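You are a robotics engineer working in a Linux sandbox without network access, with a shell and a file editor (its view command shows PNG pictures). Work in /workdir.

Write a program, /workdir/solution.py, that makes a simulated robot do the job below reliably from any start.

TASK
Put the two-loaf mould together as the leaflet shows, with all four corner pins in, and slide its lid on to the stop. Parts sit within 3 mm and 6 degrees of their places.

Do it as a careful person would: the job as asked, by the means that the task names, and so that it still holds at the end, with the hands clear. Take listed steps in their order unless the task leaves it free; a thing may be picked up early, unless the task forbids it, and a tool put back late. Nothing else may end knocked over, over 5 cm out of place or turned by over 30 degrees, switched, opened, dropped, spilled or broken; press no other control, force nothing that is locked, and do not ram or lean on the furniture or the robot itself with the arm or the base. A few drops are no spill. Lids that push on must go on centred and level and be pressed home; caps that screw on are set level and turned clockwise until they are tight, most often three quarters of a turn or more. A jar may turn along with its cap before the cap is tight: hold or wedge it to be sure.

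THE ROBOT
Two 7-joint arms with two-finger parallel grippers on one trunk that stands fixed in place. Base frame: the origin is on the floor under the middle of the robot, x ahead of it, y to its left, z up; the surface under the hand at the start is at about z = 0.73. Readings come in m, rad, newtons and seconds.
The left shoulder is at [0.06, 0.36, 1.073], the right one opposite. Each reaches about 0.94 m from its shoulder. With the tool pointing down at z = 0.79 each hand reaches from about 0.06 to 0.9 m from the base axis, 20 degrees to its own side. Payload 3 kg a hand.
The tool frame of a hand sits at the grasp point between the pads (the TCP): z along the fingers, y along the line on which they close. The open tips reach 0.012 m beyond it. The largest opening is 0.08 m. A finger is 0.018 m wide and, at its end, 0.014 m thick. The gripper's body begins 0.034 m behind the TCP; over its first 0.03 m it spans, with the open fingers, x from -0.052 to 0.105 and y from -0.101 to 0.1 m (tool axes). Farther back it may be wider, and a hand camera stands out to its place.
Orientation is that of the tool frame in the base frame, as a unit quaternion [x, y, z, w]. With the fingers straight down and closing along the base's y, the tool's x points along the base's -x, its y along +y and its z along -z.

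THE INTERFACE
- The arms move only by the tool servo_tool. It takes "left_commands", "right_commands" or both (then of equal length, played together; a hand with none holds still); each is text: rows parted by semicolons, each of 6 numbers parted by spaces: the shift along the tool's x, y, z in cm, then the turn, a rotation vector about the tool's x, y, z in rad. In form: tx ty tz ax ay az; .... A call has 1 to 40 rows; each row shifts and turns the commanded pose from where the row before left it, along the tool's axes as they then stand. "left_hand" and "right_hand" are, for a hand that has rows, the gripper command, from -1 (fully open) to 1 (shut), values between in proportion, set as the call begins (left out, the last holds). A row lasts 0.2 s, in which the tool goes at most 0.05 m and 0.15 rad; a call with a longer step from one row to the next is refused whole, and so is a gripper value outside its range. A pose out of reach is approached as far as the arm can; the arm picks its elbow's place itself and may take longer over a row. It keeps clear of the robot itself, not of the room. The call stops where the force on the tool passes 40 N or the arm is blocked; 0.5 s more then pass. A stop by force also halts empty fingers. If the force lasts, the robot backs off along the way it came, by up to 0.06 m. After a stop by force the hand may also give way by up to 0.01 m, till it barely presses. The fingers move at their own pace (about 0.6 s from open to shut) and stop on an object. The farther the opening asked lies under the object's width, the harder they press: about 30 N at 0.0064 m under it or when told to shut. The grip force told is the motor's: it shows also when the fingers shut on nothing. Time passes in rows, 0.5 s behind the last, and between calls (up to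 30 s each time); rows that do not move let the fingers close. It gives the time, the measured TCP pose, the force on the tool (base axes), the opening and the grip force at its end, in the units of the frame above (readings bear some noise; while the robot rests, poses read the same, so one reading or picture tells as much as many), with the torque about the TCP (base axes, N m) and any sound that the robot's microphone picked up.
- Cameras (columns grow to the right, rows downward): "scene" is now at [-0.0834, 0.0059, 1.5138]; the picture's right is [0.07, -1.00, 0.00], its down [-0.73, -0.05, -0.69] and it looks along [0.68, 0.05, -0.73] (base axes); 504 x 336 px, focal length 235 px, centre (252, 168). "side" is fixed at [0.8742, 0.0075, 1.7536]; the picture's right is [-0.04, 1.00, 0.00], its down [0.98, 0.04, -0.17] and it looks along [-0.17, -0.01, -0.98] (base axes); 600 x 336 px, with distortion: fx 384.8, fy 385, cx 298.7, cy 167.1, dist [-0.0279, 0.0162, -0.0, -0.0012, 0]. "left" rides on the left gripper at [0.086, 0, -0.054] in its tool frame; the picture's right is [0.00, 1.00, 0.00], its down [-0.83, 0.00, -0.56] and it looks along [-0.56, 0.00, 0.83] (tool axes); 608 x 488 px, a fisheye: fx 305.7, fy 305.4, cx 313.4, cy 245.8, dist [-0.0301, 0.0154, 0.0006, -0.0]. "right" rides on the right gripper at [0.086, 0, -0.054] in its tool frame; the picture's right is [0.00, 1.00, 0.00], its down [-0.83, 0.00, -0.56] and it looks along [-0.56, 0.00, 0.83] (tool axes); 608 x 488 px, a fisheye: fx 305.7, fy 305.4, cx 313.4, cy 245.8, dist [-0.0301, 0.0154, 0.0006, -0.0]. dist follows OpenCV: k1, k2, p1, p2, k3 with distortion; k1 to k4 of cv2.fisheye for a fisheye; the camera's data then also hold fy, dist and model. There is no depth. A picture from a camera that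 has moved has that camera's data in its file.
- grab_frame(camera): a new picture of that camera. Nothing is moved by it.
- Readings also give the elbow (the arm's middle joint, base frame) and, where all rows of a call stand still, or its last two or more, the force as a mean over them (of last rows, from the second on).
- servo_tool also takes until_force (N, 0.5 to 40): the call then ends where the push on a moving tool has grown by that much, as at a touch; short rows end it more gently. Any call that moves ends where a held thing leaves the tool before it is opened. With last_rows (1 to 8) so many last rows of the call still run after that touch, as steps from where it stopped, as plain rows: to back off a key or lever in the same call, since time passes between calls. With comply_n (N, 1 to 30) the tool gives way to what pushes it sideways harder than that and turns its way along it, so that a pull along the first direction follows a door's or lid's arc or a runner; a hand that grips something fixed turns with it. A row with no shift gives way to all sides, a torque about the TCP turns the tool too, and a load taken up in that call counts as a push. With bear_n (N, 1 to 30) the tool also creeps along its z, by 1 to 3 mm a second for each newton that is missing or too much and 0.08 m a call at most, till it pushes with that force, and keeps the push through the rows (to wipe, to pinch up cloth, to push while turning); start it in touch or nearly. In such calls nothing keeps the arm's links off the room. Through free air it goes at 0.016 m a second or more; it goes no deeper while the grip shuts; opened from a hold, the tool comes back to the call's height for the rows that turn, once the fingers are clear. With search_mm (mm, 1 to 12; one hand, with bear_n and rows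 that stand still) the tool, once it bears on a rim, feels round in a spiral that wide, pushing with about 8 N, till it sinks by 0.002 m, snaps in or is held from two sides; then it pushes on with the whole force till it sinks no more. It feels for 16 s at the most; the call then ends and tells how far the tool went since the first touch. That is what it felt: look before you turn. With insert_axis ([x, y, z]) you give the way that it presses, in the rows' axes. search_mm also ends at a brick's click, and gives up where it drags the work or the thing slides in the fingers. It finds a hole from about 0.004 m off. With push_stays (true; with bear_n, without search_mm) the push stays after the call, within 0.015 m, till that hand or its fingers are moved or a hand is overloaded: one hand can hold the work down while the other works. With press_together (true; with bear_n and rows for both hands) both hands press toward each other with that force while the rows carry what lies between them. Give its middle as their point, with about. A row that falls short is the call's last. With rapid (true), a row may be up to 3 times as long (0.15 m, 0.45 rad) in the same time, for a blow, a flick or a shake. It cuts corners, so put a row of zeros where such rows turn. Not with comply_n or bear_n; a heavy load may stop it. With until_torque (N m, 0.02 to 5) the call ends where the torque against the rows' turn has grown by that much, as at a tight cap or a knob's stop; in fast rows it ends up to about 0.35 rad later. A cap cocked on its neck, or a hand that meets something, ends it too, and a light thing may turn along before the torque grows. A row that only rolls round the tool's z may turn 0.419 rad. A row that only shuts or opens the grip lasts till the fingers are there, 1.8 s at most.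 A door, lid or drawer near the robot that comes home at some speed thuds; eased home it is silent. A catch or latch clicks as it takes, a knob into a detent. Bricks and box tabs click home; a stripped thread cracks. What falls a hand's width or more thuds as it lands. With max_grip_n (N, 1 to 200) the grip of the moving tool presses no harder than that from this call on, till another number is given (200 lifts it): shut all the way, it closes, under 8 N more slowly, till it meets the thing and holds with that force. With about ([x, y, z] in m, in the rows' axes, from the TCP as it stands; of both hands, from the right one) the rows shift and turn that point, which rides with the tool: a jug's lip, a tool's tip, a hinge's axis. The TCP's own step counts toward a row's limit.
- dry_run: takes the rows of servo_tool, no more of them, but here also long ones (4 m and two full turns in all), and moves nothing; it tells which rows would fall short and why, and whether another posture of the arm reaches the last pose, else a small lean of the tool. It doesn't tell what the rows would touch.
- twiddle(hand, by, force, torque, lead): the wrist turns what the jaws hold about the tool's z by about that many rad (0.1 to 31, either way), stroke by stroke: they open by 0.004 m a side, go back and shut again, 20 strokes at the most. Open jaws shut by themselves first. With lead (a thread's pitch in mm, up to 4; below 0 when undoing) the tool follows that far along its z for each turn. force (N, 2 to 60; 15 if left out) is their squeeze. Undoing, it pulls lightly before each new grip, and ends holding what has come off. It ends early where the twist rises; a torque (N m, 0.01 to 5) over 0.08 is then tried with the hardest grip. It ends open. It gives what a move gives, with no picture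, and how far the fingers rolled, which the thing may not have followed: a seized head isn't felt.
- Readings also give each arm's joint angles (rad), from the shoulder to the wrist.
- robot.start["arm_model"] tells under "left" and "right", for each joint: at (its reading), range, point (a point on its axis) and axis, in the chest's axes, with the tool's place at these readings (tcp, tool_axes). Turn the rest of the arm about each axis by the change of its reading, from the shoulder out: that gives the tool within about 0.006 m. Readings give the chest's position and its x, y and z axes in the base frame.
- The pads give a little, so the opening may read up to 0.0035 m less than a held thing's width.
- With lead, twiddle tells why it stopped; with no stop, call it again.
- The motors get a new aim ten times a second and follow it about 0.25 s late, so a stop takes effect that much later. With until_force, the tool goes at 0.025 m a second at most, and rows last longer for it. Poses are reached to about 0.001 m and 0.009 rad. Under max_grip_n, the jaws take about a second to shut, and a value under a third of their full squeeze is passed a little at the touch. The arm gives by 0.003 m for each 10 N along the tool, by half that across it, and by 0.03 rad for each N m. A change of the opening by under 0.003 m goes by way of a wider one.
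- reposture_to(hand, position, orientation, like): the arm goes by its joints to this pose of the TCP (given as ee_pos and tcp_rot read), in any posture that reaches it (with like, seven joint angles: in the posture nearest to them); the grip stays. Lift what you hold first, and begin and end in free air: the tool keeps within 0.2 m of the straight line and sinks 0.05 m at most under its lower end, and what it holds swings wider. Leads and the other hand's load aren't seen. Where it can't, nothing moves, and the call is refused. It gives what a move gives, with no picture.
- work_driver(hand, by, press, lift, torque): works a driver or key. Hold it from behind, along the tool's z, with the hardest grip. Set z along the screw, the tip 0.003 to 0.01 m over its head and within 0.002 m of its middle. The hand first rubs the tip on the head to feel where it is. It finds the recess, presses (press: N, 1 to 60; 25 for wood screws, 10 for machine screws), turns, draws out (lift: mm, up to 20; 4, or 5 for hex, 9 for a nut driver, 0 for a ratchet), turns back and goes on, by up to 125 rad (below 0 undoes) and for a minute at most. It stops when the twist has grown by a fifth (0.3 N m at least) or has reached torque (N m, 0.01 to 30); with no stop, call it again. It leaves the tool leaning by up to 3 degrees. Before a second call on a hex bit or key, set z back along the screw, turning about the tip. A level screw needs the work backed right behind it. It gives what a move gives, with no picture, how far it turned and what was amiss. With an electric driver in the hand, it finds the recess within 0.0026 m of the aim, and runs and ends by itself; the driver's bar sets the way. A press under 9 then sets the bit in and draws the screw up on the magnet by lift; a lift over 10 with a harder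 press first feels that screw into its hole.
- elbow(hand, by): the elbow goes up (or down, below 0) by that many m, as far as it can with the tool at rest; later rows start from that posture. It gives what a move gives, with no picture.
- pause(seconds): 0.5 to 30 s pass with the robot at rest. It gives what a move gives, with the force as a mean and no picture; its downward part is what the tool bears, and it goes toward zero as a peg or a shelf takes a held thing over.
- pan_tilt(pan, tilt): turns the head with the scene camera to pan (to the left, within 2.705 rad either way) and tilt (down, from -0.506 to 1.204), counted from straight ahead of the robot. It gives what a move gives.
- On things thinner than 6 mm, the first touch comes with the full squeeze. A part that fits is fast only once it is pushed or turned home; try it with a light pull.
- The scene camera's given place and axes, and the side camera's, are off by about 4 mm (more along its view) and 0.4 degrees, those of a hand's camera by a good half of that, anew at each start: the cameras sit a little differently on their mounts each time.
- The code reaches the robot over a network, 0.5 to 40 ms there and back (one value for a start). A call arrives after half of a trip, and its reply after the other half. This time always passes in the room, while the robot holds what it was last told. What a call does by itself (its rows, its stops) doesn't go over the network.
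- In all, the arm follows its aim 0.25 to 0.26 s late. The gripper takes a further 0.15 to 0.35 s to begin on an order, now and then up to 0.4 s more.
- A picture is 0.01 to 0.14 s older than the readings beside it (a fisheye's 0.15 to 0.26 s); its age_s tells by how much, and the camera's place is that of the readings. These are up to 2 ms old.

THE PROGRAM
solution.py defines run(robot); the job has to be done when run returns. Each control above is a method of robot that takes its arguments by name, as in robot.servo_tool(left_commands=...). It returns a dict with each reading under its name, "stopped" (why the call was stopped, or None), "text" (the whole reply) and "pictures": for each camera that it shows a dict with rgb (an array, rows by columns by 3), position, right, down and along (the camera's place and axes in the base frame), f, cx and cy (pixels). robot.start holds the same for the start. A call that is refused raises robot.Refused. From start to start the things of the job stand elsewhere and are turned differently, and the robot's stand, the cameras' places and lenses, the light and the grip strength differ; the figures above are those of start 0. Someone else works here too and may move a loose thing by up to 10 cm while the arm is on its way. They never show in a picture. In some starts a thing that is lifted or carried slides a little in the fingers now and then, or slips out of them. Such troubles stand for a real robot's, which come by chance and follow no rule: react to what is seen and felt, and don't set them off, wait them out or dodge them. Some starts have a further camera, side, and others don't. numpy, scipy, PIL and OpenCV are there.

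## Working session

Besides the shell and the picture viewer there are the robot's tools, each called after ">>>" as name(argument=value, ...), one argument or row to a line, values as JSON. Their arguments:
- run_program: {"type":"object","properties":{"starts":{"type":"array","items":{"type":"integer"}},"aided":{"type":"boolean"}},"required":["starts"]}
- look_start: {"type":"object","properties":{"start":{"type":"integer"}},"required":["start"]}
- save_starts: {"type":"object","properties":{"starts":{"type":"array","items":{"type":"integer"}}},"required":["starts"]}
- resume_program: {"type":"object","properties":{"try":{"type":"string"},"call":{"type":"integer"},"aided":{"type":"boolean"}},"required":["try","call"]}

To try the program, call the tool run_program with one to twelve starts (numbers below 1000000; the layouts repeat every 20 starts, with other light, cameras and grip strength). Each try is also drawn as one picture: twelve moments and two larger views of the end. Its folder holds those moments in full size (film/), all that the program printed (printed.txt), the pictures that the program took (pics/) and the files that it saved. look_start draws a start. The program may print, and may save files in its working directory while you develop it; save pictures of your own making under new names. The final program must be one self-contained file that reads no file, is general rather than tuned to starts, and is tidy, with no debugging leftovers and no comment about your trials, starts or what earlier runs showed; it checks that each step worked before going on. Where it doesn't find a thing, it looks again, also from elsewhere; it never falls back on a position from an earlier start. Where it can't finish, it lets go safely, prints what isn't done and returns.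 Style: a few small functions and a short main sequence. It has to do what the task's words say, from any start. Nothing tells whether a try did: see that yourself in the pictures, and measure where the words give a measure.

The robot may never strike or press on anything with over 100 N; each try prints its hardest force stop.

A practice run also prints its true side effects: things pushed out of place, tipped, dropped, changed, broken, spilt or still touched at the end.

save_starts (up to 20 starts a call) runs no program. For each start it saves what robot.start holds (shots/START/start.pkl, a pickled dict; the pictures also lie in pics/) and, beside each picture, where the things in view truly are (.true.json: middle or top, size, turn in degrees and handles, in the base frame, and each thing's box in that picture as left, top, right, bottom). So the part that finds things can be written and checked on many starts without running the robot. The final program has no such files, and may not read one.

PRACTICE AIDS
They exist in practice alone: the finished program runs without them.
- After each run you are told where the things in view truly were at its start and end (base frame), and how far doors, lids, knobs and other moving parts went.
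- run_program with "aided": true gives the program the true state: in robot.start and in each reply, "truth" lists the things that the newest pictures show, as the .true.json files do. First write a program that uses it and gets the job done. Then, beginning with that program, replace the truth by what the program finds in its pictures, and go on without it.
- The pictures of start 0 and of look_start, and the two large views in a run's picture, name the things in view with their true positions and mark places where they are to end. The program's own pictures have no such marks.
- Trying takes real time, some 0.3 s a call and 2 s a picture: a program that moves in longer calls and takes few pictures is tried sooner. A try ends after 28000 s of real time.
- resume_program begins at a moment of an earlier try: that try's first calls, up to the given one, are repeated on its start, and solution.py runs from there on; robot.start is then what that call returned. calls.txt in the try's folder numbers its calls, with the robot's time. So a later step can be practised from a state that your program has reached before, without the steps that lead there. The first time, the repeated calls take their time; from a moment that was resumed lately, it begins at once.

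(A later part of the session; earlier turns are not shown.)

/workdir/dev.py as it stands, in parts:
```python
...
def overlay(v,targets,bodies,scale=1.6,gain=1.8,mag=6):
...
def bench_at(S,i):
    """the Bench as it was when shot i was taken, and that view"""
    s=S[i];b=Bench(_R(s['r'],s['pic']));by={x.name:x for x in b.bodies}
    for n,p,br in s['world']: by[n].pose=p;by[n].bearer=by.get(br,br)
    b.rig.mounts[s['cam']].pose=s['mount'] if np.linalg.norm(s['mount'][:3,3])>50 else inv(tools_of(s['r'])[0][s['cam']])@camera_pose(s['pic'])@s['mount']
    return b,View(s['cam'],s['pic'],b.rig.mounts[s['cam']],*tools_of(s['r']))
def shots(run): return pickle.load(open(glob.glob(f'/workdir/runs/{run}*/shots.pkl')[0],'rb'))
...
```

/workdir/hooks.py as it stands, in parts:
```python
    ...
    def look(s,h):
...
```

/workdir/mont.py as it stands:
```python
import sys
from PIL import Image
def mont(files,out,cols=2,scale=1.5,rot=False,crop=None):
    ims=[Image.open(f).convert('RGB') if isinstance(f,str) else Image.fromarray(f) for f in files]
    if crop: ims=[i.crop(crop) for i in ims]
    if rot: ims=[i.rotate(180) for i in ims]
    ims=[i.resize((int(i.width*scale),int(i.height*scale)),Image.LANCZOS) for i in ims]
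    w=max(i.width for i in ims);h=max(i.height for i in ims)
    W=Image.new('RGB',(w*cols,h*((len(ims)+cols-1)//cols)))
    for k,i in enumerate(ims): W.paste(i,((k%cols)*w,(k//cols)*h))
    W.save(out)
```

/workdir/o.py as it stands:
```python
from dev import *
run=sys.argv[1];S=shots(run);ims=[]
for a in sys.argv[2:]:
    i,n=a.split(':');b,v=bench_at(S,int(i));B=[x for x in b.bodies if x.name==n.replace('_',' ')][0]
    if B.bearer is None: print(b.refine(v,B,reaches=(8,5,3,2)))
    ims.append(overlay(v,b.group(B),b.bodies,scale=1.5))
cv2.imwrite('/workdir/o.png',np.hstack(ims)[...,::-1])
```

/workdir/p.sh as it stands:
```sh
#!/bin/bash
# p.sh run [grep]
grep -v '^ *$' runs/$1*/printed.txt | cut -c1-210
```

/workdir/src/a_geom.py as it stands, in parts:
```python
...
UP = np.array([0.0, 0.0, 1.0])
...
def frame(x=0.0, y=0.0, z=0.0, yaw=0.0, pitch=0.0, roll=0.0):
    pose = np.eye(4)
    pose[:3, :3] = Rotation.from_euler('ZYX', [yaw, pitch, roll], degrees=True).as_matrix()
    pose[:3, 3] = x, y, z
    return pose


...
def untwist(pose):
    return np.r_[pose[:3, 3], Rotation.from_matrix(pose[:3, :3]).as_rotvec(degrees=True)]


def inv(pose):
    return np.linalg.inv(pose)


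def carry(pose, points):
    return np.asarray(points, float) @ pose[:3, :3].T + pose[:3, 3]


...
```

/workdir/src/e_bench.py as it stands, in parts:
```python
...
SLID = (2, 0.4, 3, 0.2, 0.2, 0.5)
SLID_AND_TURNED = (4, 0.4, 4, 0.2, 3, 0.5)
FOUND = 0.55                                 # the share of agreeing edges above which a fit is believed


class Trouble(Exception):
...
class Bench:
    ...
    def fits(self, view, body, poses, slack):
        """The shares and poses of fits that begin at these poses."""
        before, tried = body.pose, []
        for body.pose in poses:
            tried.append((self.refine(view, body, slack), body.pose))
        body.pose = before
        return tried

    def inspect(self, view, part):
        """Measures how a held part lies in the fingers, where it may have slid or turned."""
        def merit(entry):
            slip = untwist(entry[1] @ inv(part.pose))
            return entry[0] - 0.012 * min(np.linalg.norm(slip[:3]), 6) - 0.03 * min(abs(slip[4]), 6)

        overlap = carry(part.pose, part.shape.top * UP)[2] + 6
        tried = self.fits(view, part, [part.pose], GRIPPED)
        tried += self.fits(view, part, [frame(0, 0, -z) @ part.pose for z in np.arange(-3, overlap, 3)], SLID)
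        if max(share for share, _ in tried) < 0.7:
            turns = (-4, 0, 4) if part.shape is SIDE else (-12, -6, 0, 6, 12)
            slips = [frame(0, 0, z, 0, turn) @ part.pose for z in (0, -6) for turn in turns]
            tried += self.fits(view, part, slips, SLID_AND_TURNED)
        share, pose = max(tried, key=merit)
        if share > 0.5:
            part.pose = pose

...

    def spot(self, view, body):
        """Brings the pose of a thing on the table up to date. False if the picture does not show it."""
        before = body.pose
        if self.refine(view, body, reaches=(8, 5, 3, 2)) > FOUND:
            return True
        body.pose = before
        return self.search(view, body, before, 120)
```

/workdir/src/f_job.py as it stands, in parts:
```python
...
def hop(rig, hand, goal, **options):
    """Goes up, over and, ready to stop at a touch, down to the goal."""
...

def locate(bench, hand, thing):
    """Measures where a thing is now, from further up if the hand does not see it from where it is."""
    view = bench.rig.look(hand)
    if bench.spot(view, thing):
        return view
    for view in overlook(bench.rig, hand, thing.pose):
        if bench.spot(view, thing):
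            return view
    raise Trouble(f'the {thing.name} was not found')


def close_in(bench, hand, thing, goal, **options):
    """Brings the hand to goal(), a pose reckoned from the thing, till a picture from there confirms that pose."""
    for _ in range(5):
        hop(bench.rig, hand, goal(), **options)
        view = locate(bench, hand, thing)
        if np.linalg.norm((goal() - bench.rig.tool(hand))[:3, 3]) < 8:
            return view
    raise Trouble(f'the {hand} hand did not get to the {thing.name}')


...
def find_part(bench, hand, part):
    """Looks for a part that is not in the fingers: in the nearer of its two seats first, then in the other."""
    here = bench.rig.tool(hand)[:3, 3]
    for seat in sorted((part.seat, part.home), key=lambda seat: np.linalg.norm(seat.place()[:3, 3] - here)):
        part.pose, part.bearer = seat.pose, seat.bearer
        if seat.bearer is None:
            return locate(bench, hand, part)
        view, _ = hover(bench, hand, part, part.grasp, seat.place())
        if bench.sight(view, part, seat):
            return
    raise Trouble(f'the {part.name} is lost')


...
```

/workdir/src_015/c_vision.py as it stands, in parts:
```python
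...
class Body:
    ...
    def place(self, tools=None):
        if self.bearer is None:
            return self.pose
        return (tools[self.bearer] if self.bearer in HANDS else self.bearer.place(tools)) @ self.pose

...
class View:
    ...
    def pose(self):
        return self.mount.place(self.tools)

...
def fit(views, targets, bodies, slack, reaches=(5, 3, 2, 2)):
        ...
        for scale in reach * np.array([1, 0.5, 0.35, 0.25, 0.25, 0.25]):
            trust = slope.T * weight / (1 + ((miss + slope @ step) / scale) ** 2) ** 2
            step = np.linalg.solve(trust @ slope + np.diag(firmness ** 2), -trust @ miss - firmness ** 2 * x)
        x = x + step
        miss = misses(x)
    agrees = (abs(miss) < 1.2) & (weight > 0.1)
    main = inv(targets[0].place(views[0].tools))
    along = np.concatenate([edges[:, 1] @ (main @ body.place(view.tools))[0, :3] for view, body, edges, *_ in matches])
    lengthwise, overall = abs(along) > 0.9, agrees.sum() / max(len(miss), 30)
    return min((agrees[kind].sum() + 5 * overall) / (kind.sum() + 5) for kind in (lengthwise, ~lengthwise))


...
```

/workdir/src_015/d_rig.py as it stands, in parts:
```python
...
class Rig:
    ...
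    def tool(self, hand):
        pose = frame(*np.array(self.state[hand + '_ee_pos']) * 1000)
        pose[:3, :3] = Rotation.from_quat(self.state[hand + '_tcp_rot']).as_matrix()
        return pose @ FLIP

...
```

View /workdir/o.png

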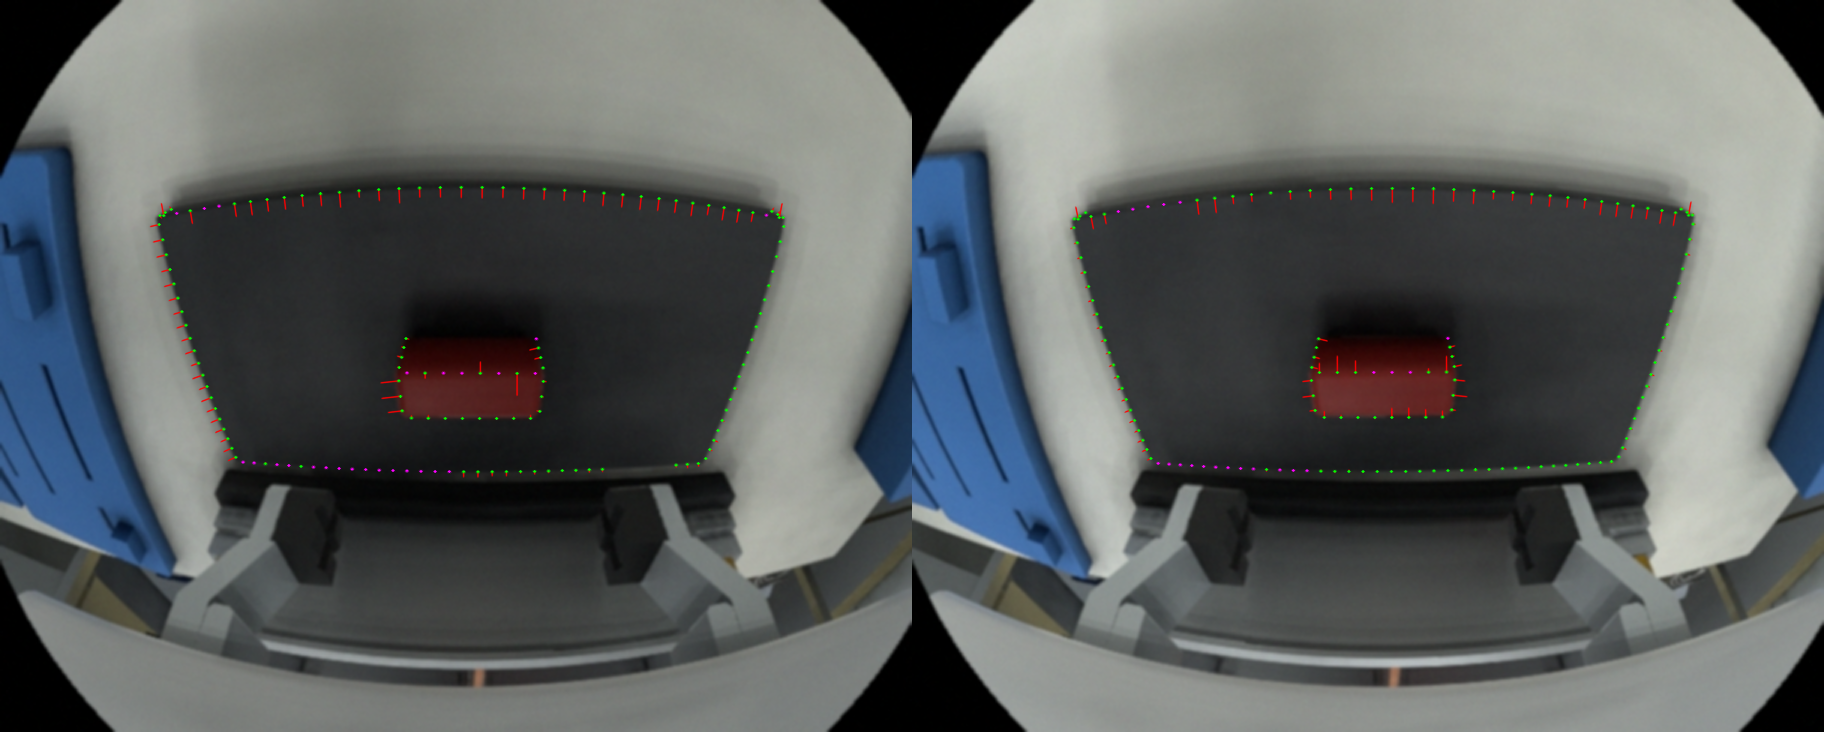

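```bash
cd /workdir && ./p.sh 016_start15 | sed -n 78,97p | cut -c1-200; python3 o.py 016_start15 6:near_side 6:base; cat t.py
```

```text
      TRUE long mould side [591. -65. 804.] yaw -89.0 tilt 0
    refine base 0.87 [-0.09 -0.55  0.    0.    0.   -0.56] -> [631.38 -65.49 -90.19]
    refine near side 0.65 [ 0.02 -0.02  0.07 -0.04 -0.01 -0.21] -> 
    refine near side 0.69 [ 0.1   0.05 -2.38 -0.03 -0.   -0.23] -> 
    refine near side 0.69 [ 0.1   0.04  0.55 -0.03 -0.01 -0.23] -> 
    refine near side 0.69 [ 0.09  0.02  3.47 -0.03 -0.03 -0.23] -> 
    refine near side 0.65 [ 0.08  0.01  6.37 -0.04 -0.04 -0.23] -> 
    refine near side 0.56 [-1.01 -0.    3.06  0.   -0.01 -0.05] -> 
    refine near side 0.54 [-1.64 -0.08  2.44  0.01  0.01  0.  ] -> 
    refine near side 0.54 [-2.5  -0.25  0.73  0.    0.04  0.01] -> 
    refine near side 0.44 [-0.44 -0.4   0.44 -0.01  0.01 -0.01] -> 
    refine near side 0.44 [-0.67 -0.46  1.46 -0.01  0.01  0.01] -> 
    refine near side 0.56 [-1.29  0.16  1.17 -0.02  3.16 -0.1 ] -> 
    refine near side 0.69 [ 0.08  0.02  0.48 -0.04 -0.07 -0.22] -> 
    refine near side 0.97 [-0.98  0.22 -0.28 -0.    1.11 -0.24] -> 
    refine near side 0.42 [-0.87  0.16  7.   -0.01  3.1  -0.09] -> 
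    refine near side 0.70 [-0.01  0.14  5.51 -0.01  1.65 -0.14] -> 
    refine near side 0.61 [-1.28  0.14  3.9   0.01  0.88 -0.25] -> 
  !SLID near side [ 0.07  0.22 -0.29 -0.01  5.11 -0.24]
  #51 t101/181 l [589.3 -64.6 814.3 -90.2 -4.9 0.1] e[-0.4 0.3 0.2|-0.3 0.2 0.1] F[1.8 0.1 -1.8] T[0.03 -0.14 -0.09] w9.1 g23 
0.8727735368956742
from dev import *
for d in sorted(glob.glob(f'runs/{sys.argv[1]}*')):
    S=pickle.load(open(d+'/shots.pkl','rb'))
    for i,s in enumerate(S):
        b,v=bench_at(S,i)
        for p in b.parts:
            if p.bearer==s['cam'] and (len(sys.argv)<3 or sys.argv[2] in p.name):
                r0=true_of(s,p,v.tools);before=p.pose;t=time.time()
                for x in (b.base,b.rack):
                    if x.known() and np.linalg.norm((x.pose-v.tools[s['cam']])[:2,3])<200: b.spot(v,x)
                b.inspect(v,p);q=b.refine(v,p,(.01,)*6);r=true_of(s,p,v.tools);R=v.tools[s['cam']][:3,:3]
                print(d[5:],i,f'{p.name:10s} {q:.2f}',untwist(p.pose@inv(before)).round(1),*(((r0[0]@R).round(1),(r[0]@R).round(1),r[1]['tilt']) if r else ()),f'{time.time()-t:.1f}s')
```

View /workdir/o.png

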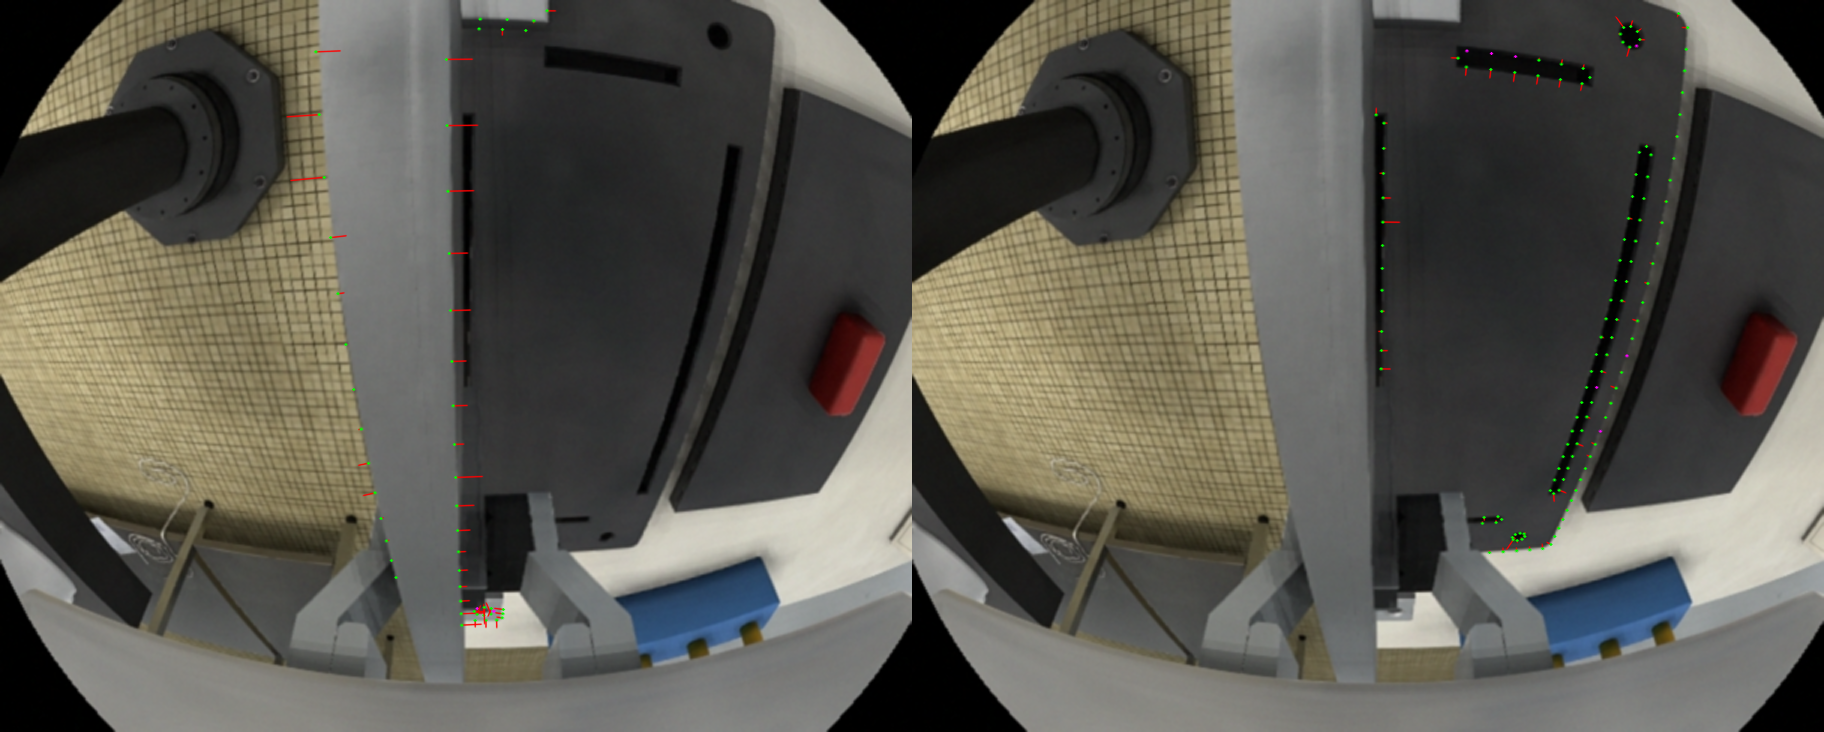

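```bash
cd /workdir && cat > z.py <<'EOF'
from dev import *
S=shots('016_start15');b,v=bench_at(S,6);p=b.parts[0];b.spot(v,b.base)
ims=[]
for P,sl in ((p.pose,SLID),(frame(0,0,0,0,4)@p.pose,SLID_AND_TURNED)):
    (q,pose),=b.fits(v,p,[P],sl);old=p.pose;p.pose=pose;print(q,untwist(pose@inv(old)))
    im=overlay(v,[p],b.bodies,scale=7,mag=1,gain=1.6);p.pose=old
    ims.append(np.vstack([im[0:300,2000:2700],im[2600:3050,2000:2700]]))
cv2.imwrite('o.png',np.hstack(ims)[...,::-1])
EOF
python3 z.py
```

```text
0.6904024767801857 [ 0.09  0.07  0.55 -0.03 -0.01 -0.23]
0.96875 [ 0.07  0.22 -0.29 -0.01  5.11 -0.24]
```

View /workdir/o.png

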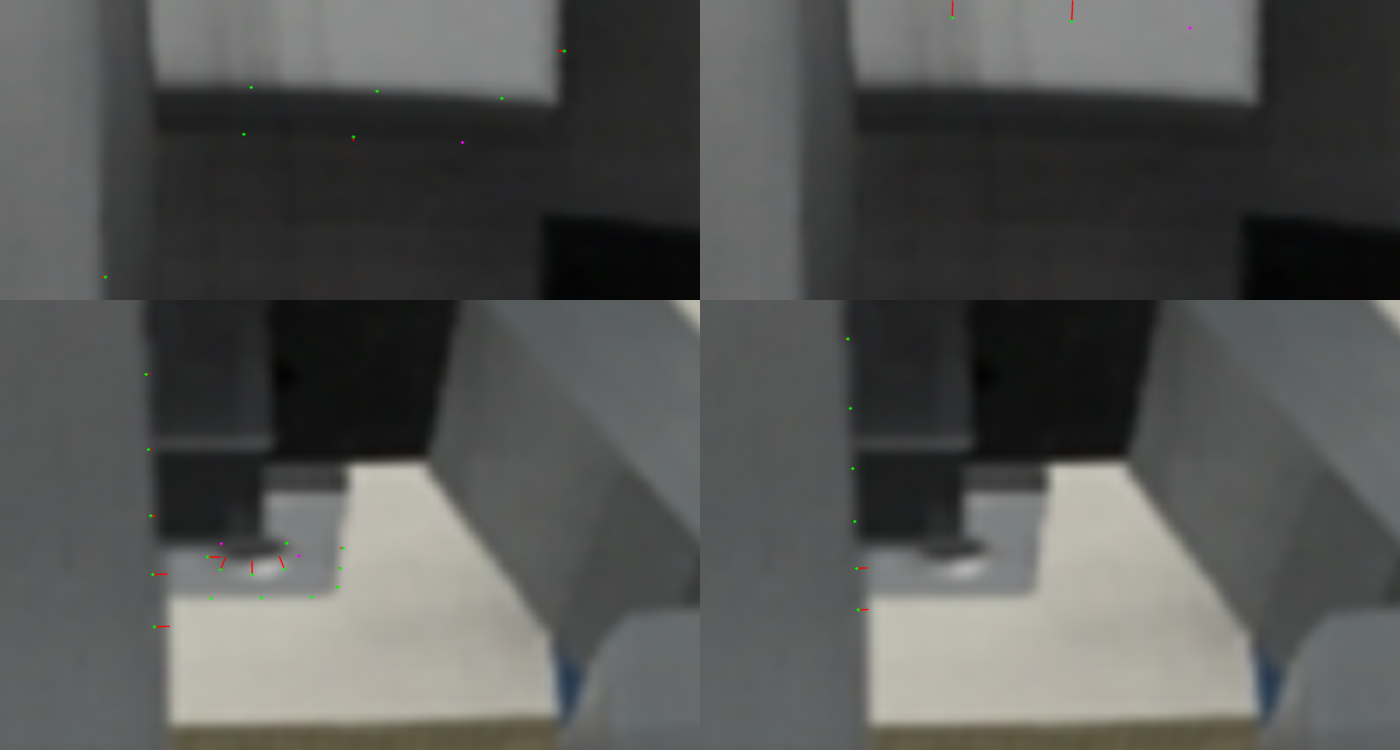

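```bash
cd /workdir && python3 - <<'EOF'
p='/workdir/src/c_vision.py';s=open(p).read()
s=s.replace("lengthwise, overall = abs(along) > 0.9, agrees.sum() / max(len(miss), 30)","lengthwise, overall = abs(along) > 0.9, min(agrees.sum() / max(len(miss), 30), 0.6)")
open(p,'w').write(s)
p='/workdir/src/e_bench.py';s=open(p).read()
s=s.replace("overlap = carry(part.pose, part.shape.top * UP)[2] + 6","overlap = carry(part.pose, part.shape.top * UP)[2] + 12")
open(p,'w').write(s)
EOF
nproc; (for r in 012 014 016_start0 016_start2 016_start9 016_start1; do python3 t.py $r > /tmp/t_$r.txt 2>&1 & done; wait); cat /tmp/t_01*.txt | wc -l; cat /tmp/t_01*.txt | python3 -c "
import sys,re
for l in sys.stdin:
    a=re.findall(r'\[([^\]]*)\]',l)
    if len(a)<3: print(l.rstrip()); continue
    s,r0,r=[[float(x) for x in t.split()] for t in a]
    q=float(l.split('[')[0].split()[-1])
    if max(map(abs,s))>1.5 or q<0.55 or max(map(abs,r))>3: print(l.rstrip())
"
```

```text
2
149
012_start0 9 far side   0.76 [-0.7 -0.  -7.4  0.  -0.  -0.1] [-0.6  0.9 -7.5] [ 0.1  0.9 -0.1] 0 1.3s
012_start0 10 far side   0.78 [-0.3 -0.  -6.3  0.  -0.1 -0.1] [-1.2 -0.1 -7.2] [-0.8 -0.1 -1. ] 0 1.4s
012_start0 11 far side   0.72 [ 0.8  0.1 -7.7  0.  -0.   0. ] [ 0.1  0.4 -7. ] [-0.7  0.3  0.6] 1 1.4s
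012_start0 12 far side   0.70 [ 1.4  0.  -6.8 -0.  -0.  -0. ] [-0.3  0.4 -6.3] [-1.7  0.3  0.5] 2 1.4s
012_start2 10 far side   0.76 [ 0.2 -0.1 -6.9  0.  -0.  -0.2] [-0.3 -0.1 -7.2] [-0.5 -0.1 -0.3] 0 1.6s
012_start2 11 far side   0.65 [ 1.5  0.1 -7.  -0.  -0.   0.1] [ 1.  0. -7.] [-0.5 -0.   0. ] 2 1.6s
012_start2 12 far side   0.76 [-0.2 -0.  -6.6  0.  -0.  -0.1] [-0.7 -0.2 -6.6] [-0.5 -0.2 -0.1] 0 1.8s
012_start2 13 far side   0.76 [-0.2 -0.  -6.5 -0.   0.  -0.2] [-0.2 -0.  -6.6] [ 0.   0.  -0.1] 0 1.3s
012_start4 6 near side  0.70 [ 1.3  0.1 -1.6 -0.   1.5 -0.1] [ 0.2  0.1 -0.2] [-0.5 -0.   1.4] 0 1.0s
012_start4 10 far side   0.75 [-0.   0.1  2.4 -0.  -2.2 -0.2] [ 1.6 -0.1  1.9] [ 0.7 -0.2 -0.5] 3 0.9s
012_start4 11 far side   0.75 [ 0.   0.1  2.3 -0.  -2.1 -0.2] [0.8 0.6 2.1] [-0.1  0.5 -0.2] 3 1.2s
012_start5 28 pin 4      0.81 [-0.6 -0.   1.9 -0.   0.  -0. ] [ 1.9  0.4 -0.5] [ 2.5  0.4 -2.4] 0 1.0s
014_start0 18 pin 1      0.41 [-0. -0.  0. -0. -0.  0.] [ -0.9  -0.1 -44.9] [ -0.9  -0.1 -44.9] 0 3.1s
014_start2 27 pin 4      0.14 [ 0.  0.  0.  0.  0. -0.] [ -2.2   0.3 -44.6] [ -2.2   0.3 -44.6] 0 1.3s
014_start7 30 divider    0.93 [ 1.1  0.  -1.9 -0.   0.  -0. ] [-0.3 -0.4 -0.1] [-1.5 -0.4  1.8] 0 1.3s
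014_start8 9 far side   0.50 [ 0.2  0.2  0.3 -0.  -0.  -0.4] [0.3 0.2 0.1] [ 0.1  0.  -0.2] 0 0.9s
014_start9 12 left end   0.16 [ 0. -0. -0. -0.  0.  0.] [  1.   41.7 -68.5] [  1.   41.7 -68.5] 90 0.8s
016_start2 26 pin 3      0.71 [ -0.3   0.  -20.    0.    0.   -0. ] [ -0.5  -0.  -19.8] [-0.2 -0.   0.2] 1 2.5s
```

```bash
cd /workdir && python3 - <<'EOF'
p='/workdir/src/f_job.py';s=open(p).read()
s=s.replace('''def locate(bench, hand, thing):
    """Measures where a thing is now, from further up if the hand does not see it from where it is."""
    view = bench.rig.look(hand)
    if bench.spot(view, thing):''','''def locate(bench, hand, thing, bar=FOUND):
    """Measures where a thing is now, from further up if the hand does not see it from where it is."""
    view = bench.rig.look(hand)
    if bench.spot(view, thing, bar):''')
s=s.replace('''    for _ in range(5):
        hop(bench.rig, hand, goal(), **options)
        view = locate(bench, hand, thing)
''','''    for bar in (FOUND, FOUND_AGAIN, FOUND_AGAIN, FOUND_AGAIN):
        hop(bench.rig, hand, goal(), **options)
        view = locate(bench, hand, thing, bar)
''')
s=s.replace('''    """Looks for a part that is not in the fingers: in the nearer of its two seats first, then in the other."""
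    here = bench.rig.tool(hand)[:3, 3]
    for seat in sorted((part.seat, part.home), key=lambda seat: np.linalg.norm(seat.place()[:3, 3] - here)):
''','''    """Looks for a part that is not in the fingers: in its seat if the hand is over that, and where it came from."""
    over_seat = np.linalg.norm((part.seat.place() - bench.rig.tool(hand))[:2, 3]) < 60
    for seat in (part.seat, part.home) if over_seat else (part.home,):
''')
open(p,'w').write(s)
p='/workdir/src/e_bench.py';s=open(p).read()
s=s.replace('''is believed
''','''is believed
FOUND_AGAIN = 0.35                           # the same for a thing that was seen there a moment ago
''')
s=s.replace("def spot(self, view, body):","def spot(self, view, body, bar=FOUND):").replace("reaches=(8, 5, 3, 2)) > FOUND:","reaches=(8, 5, 3, 2)) > bar:")
open(p,'w').write(s)
EOF
./build.sh dev
```

```text
(no output)
```

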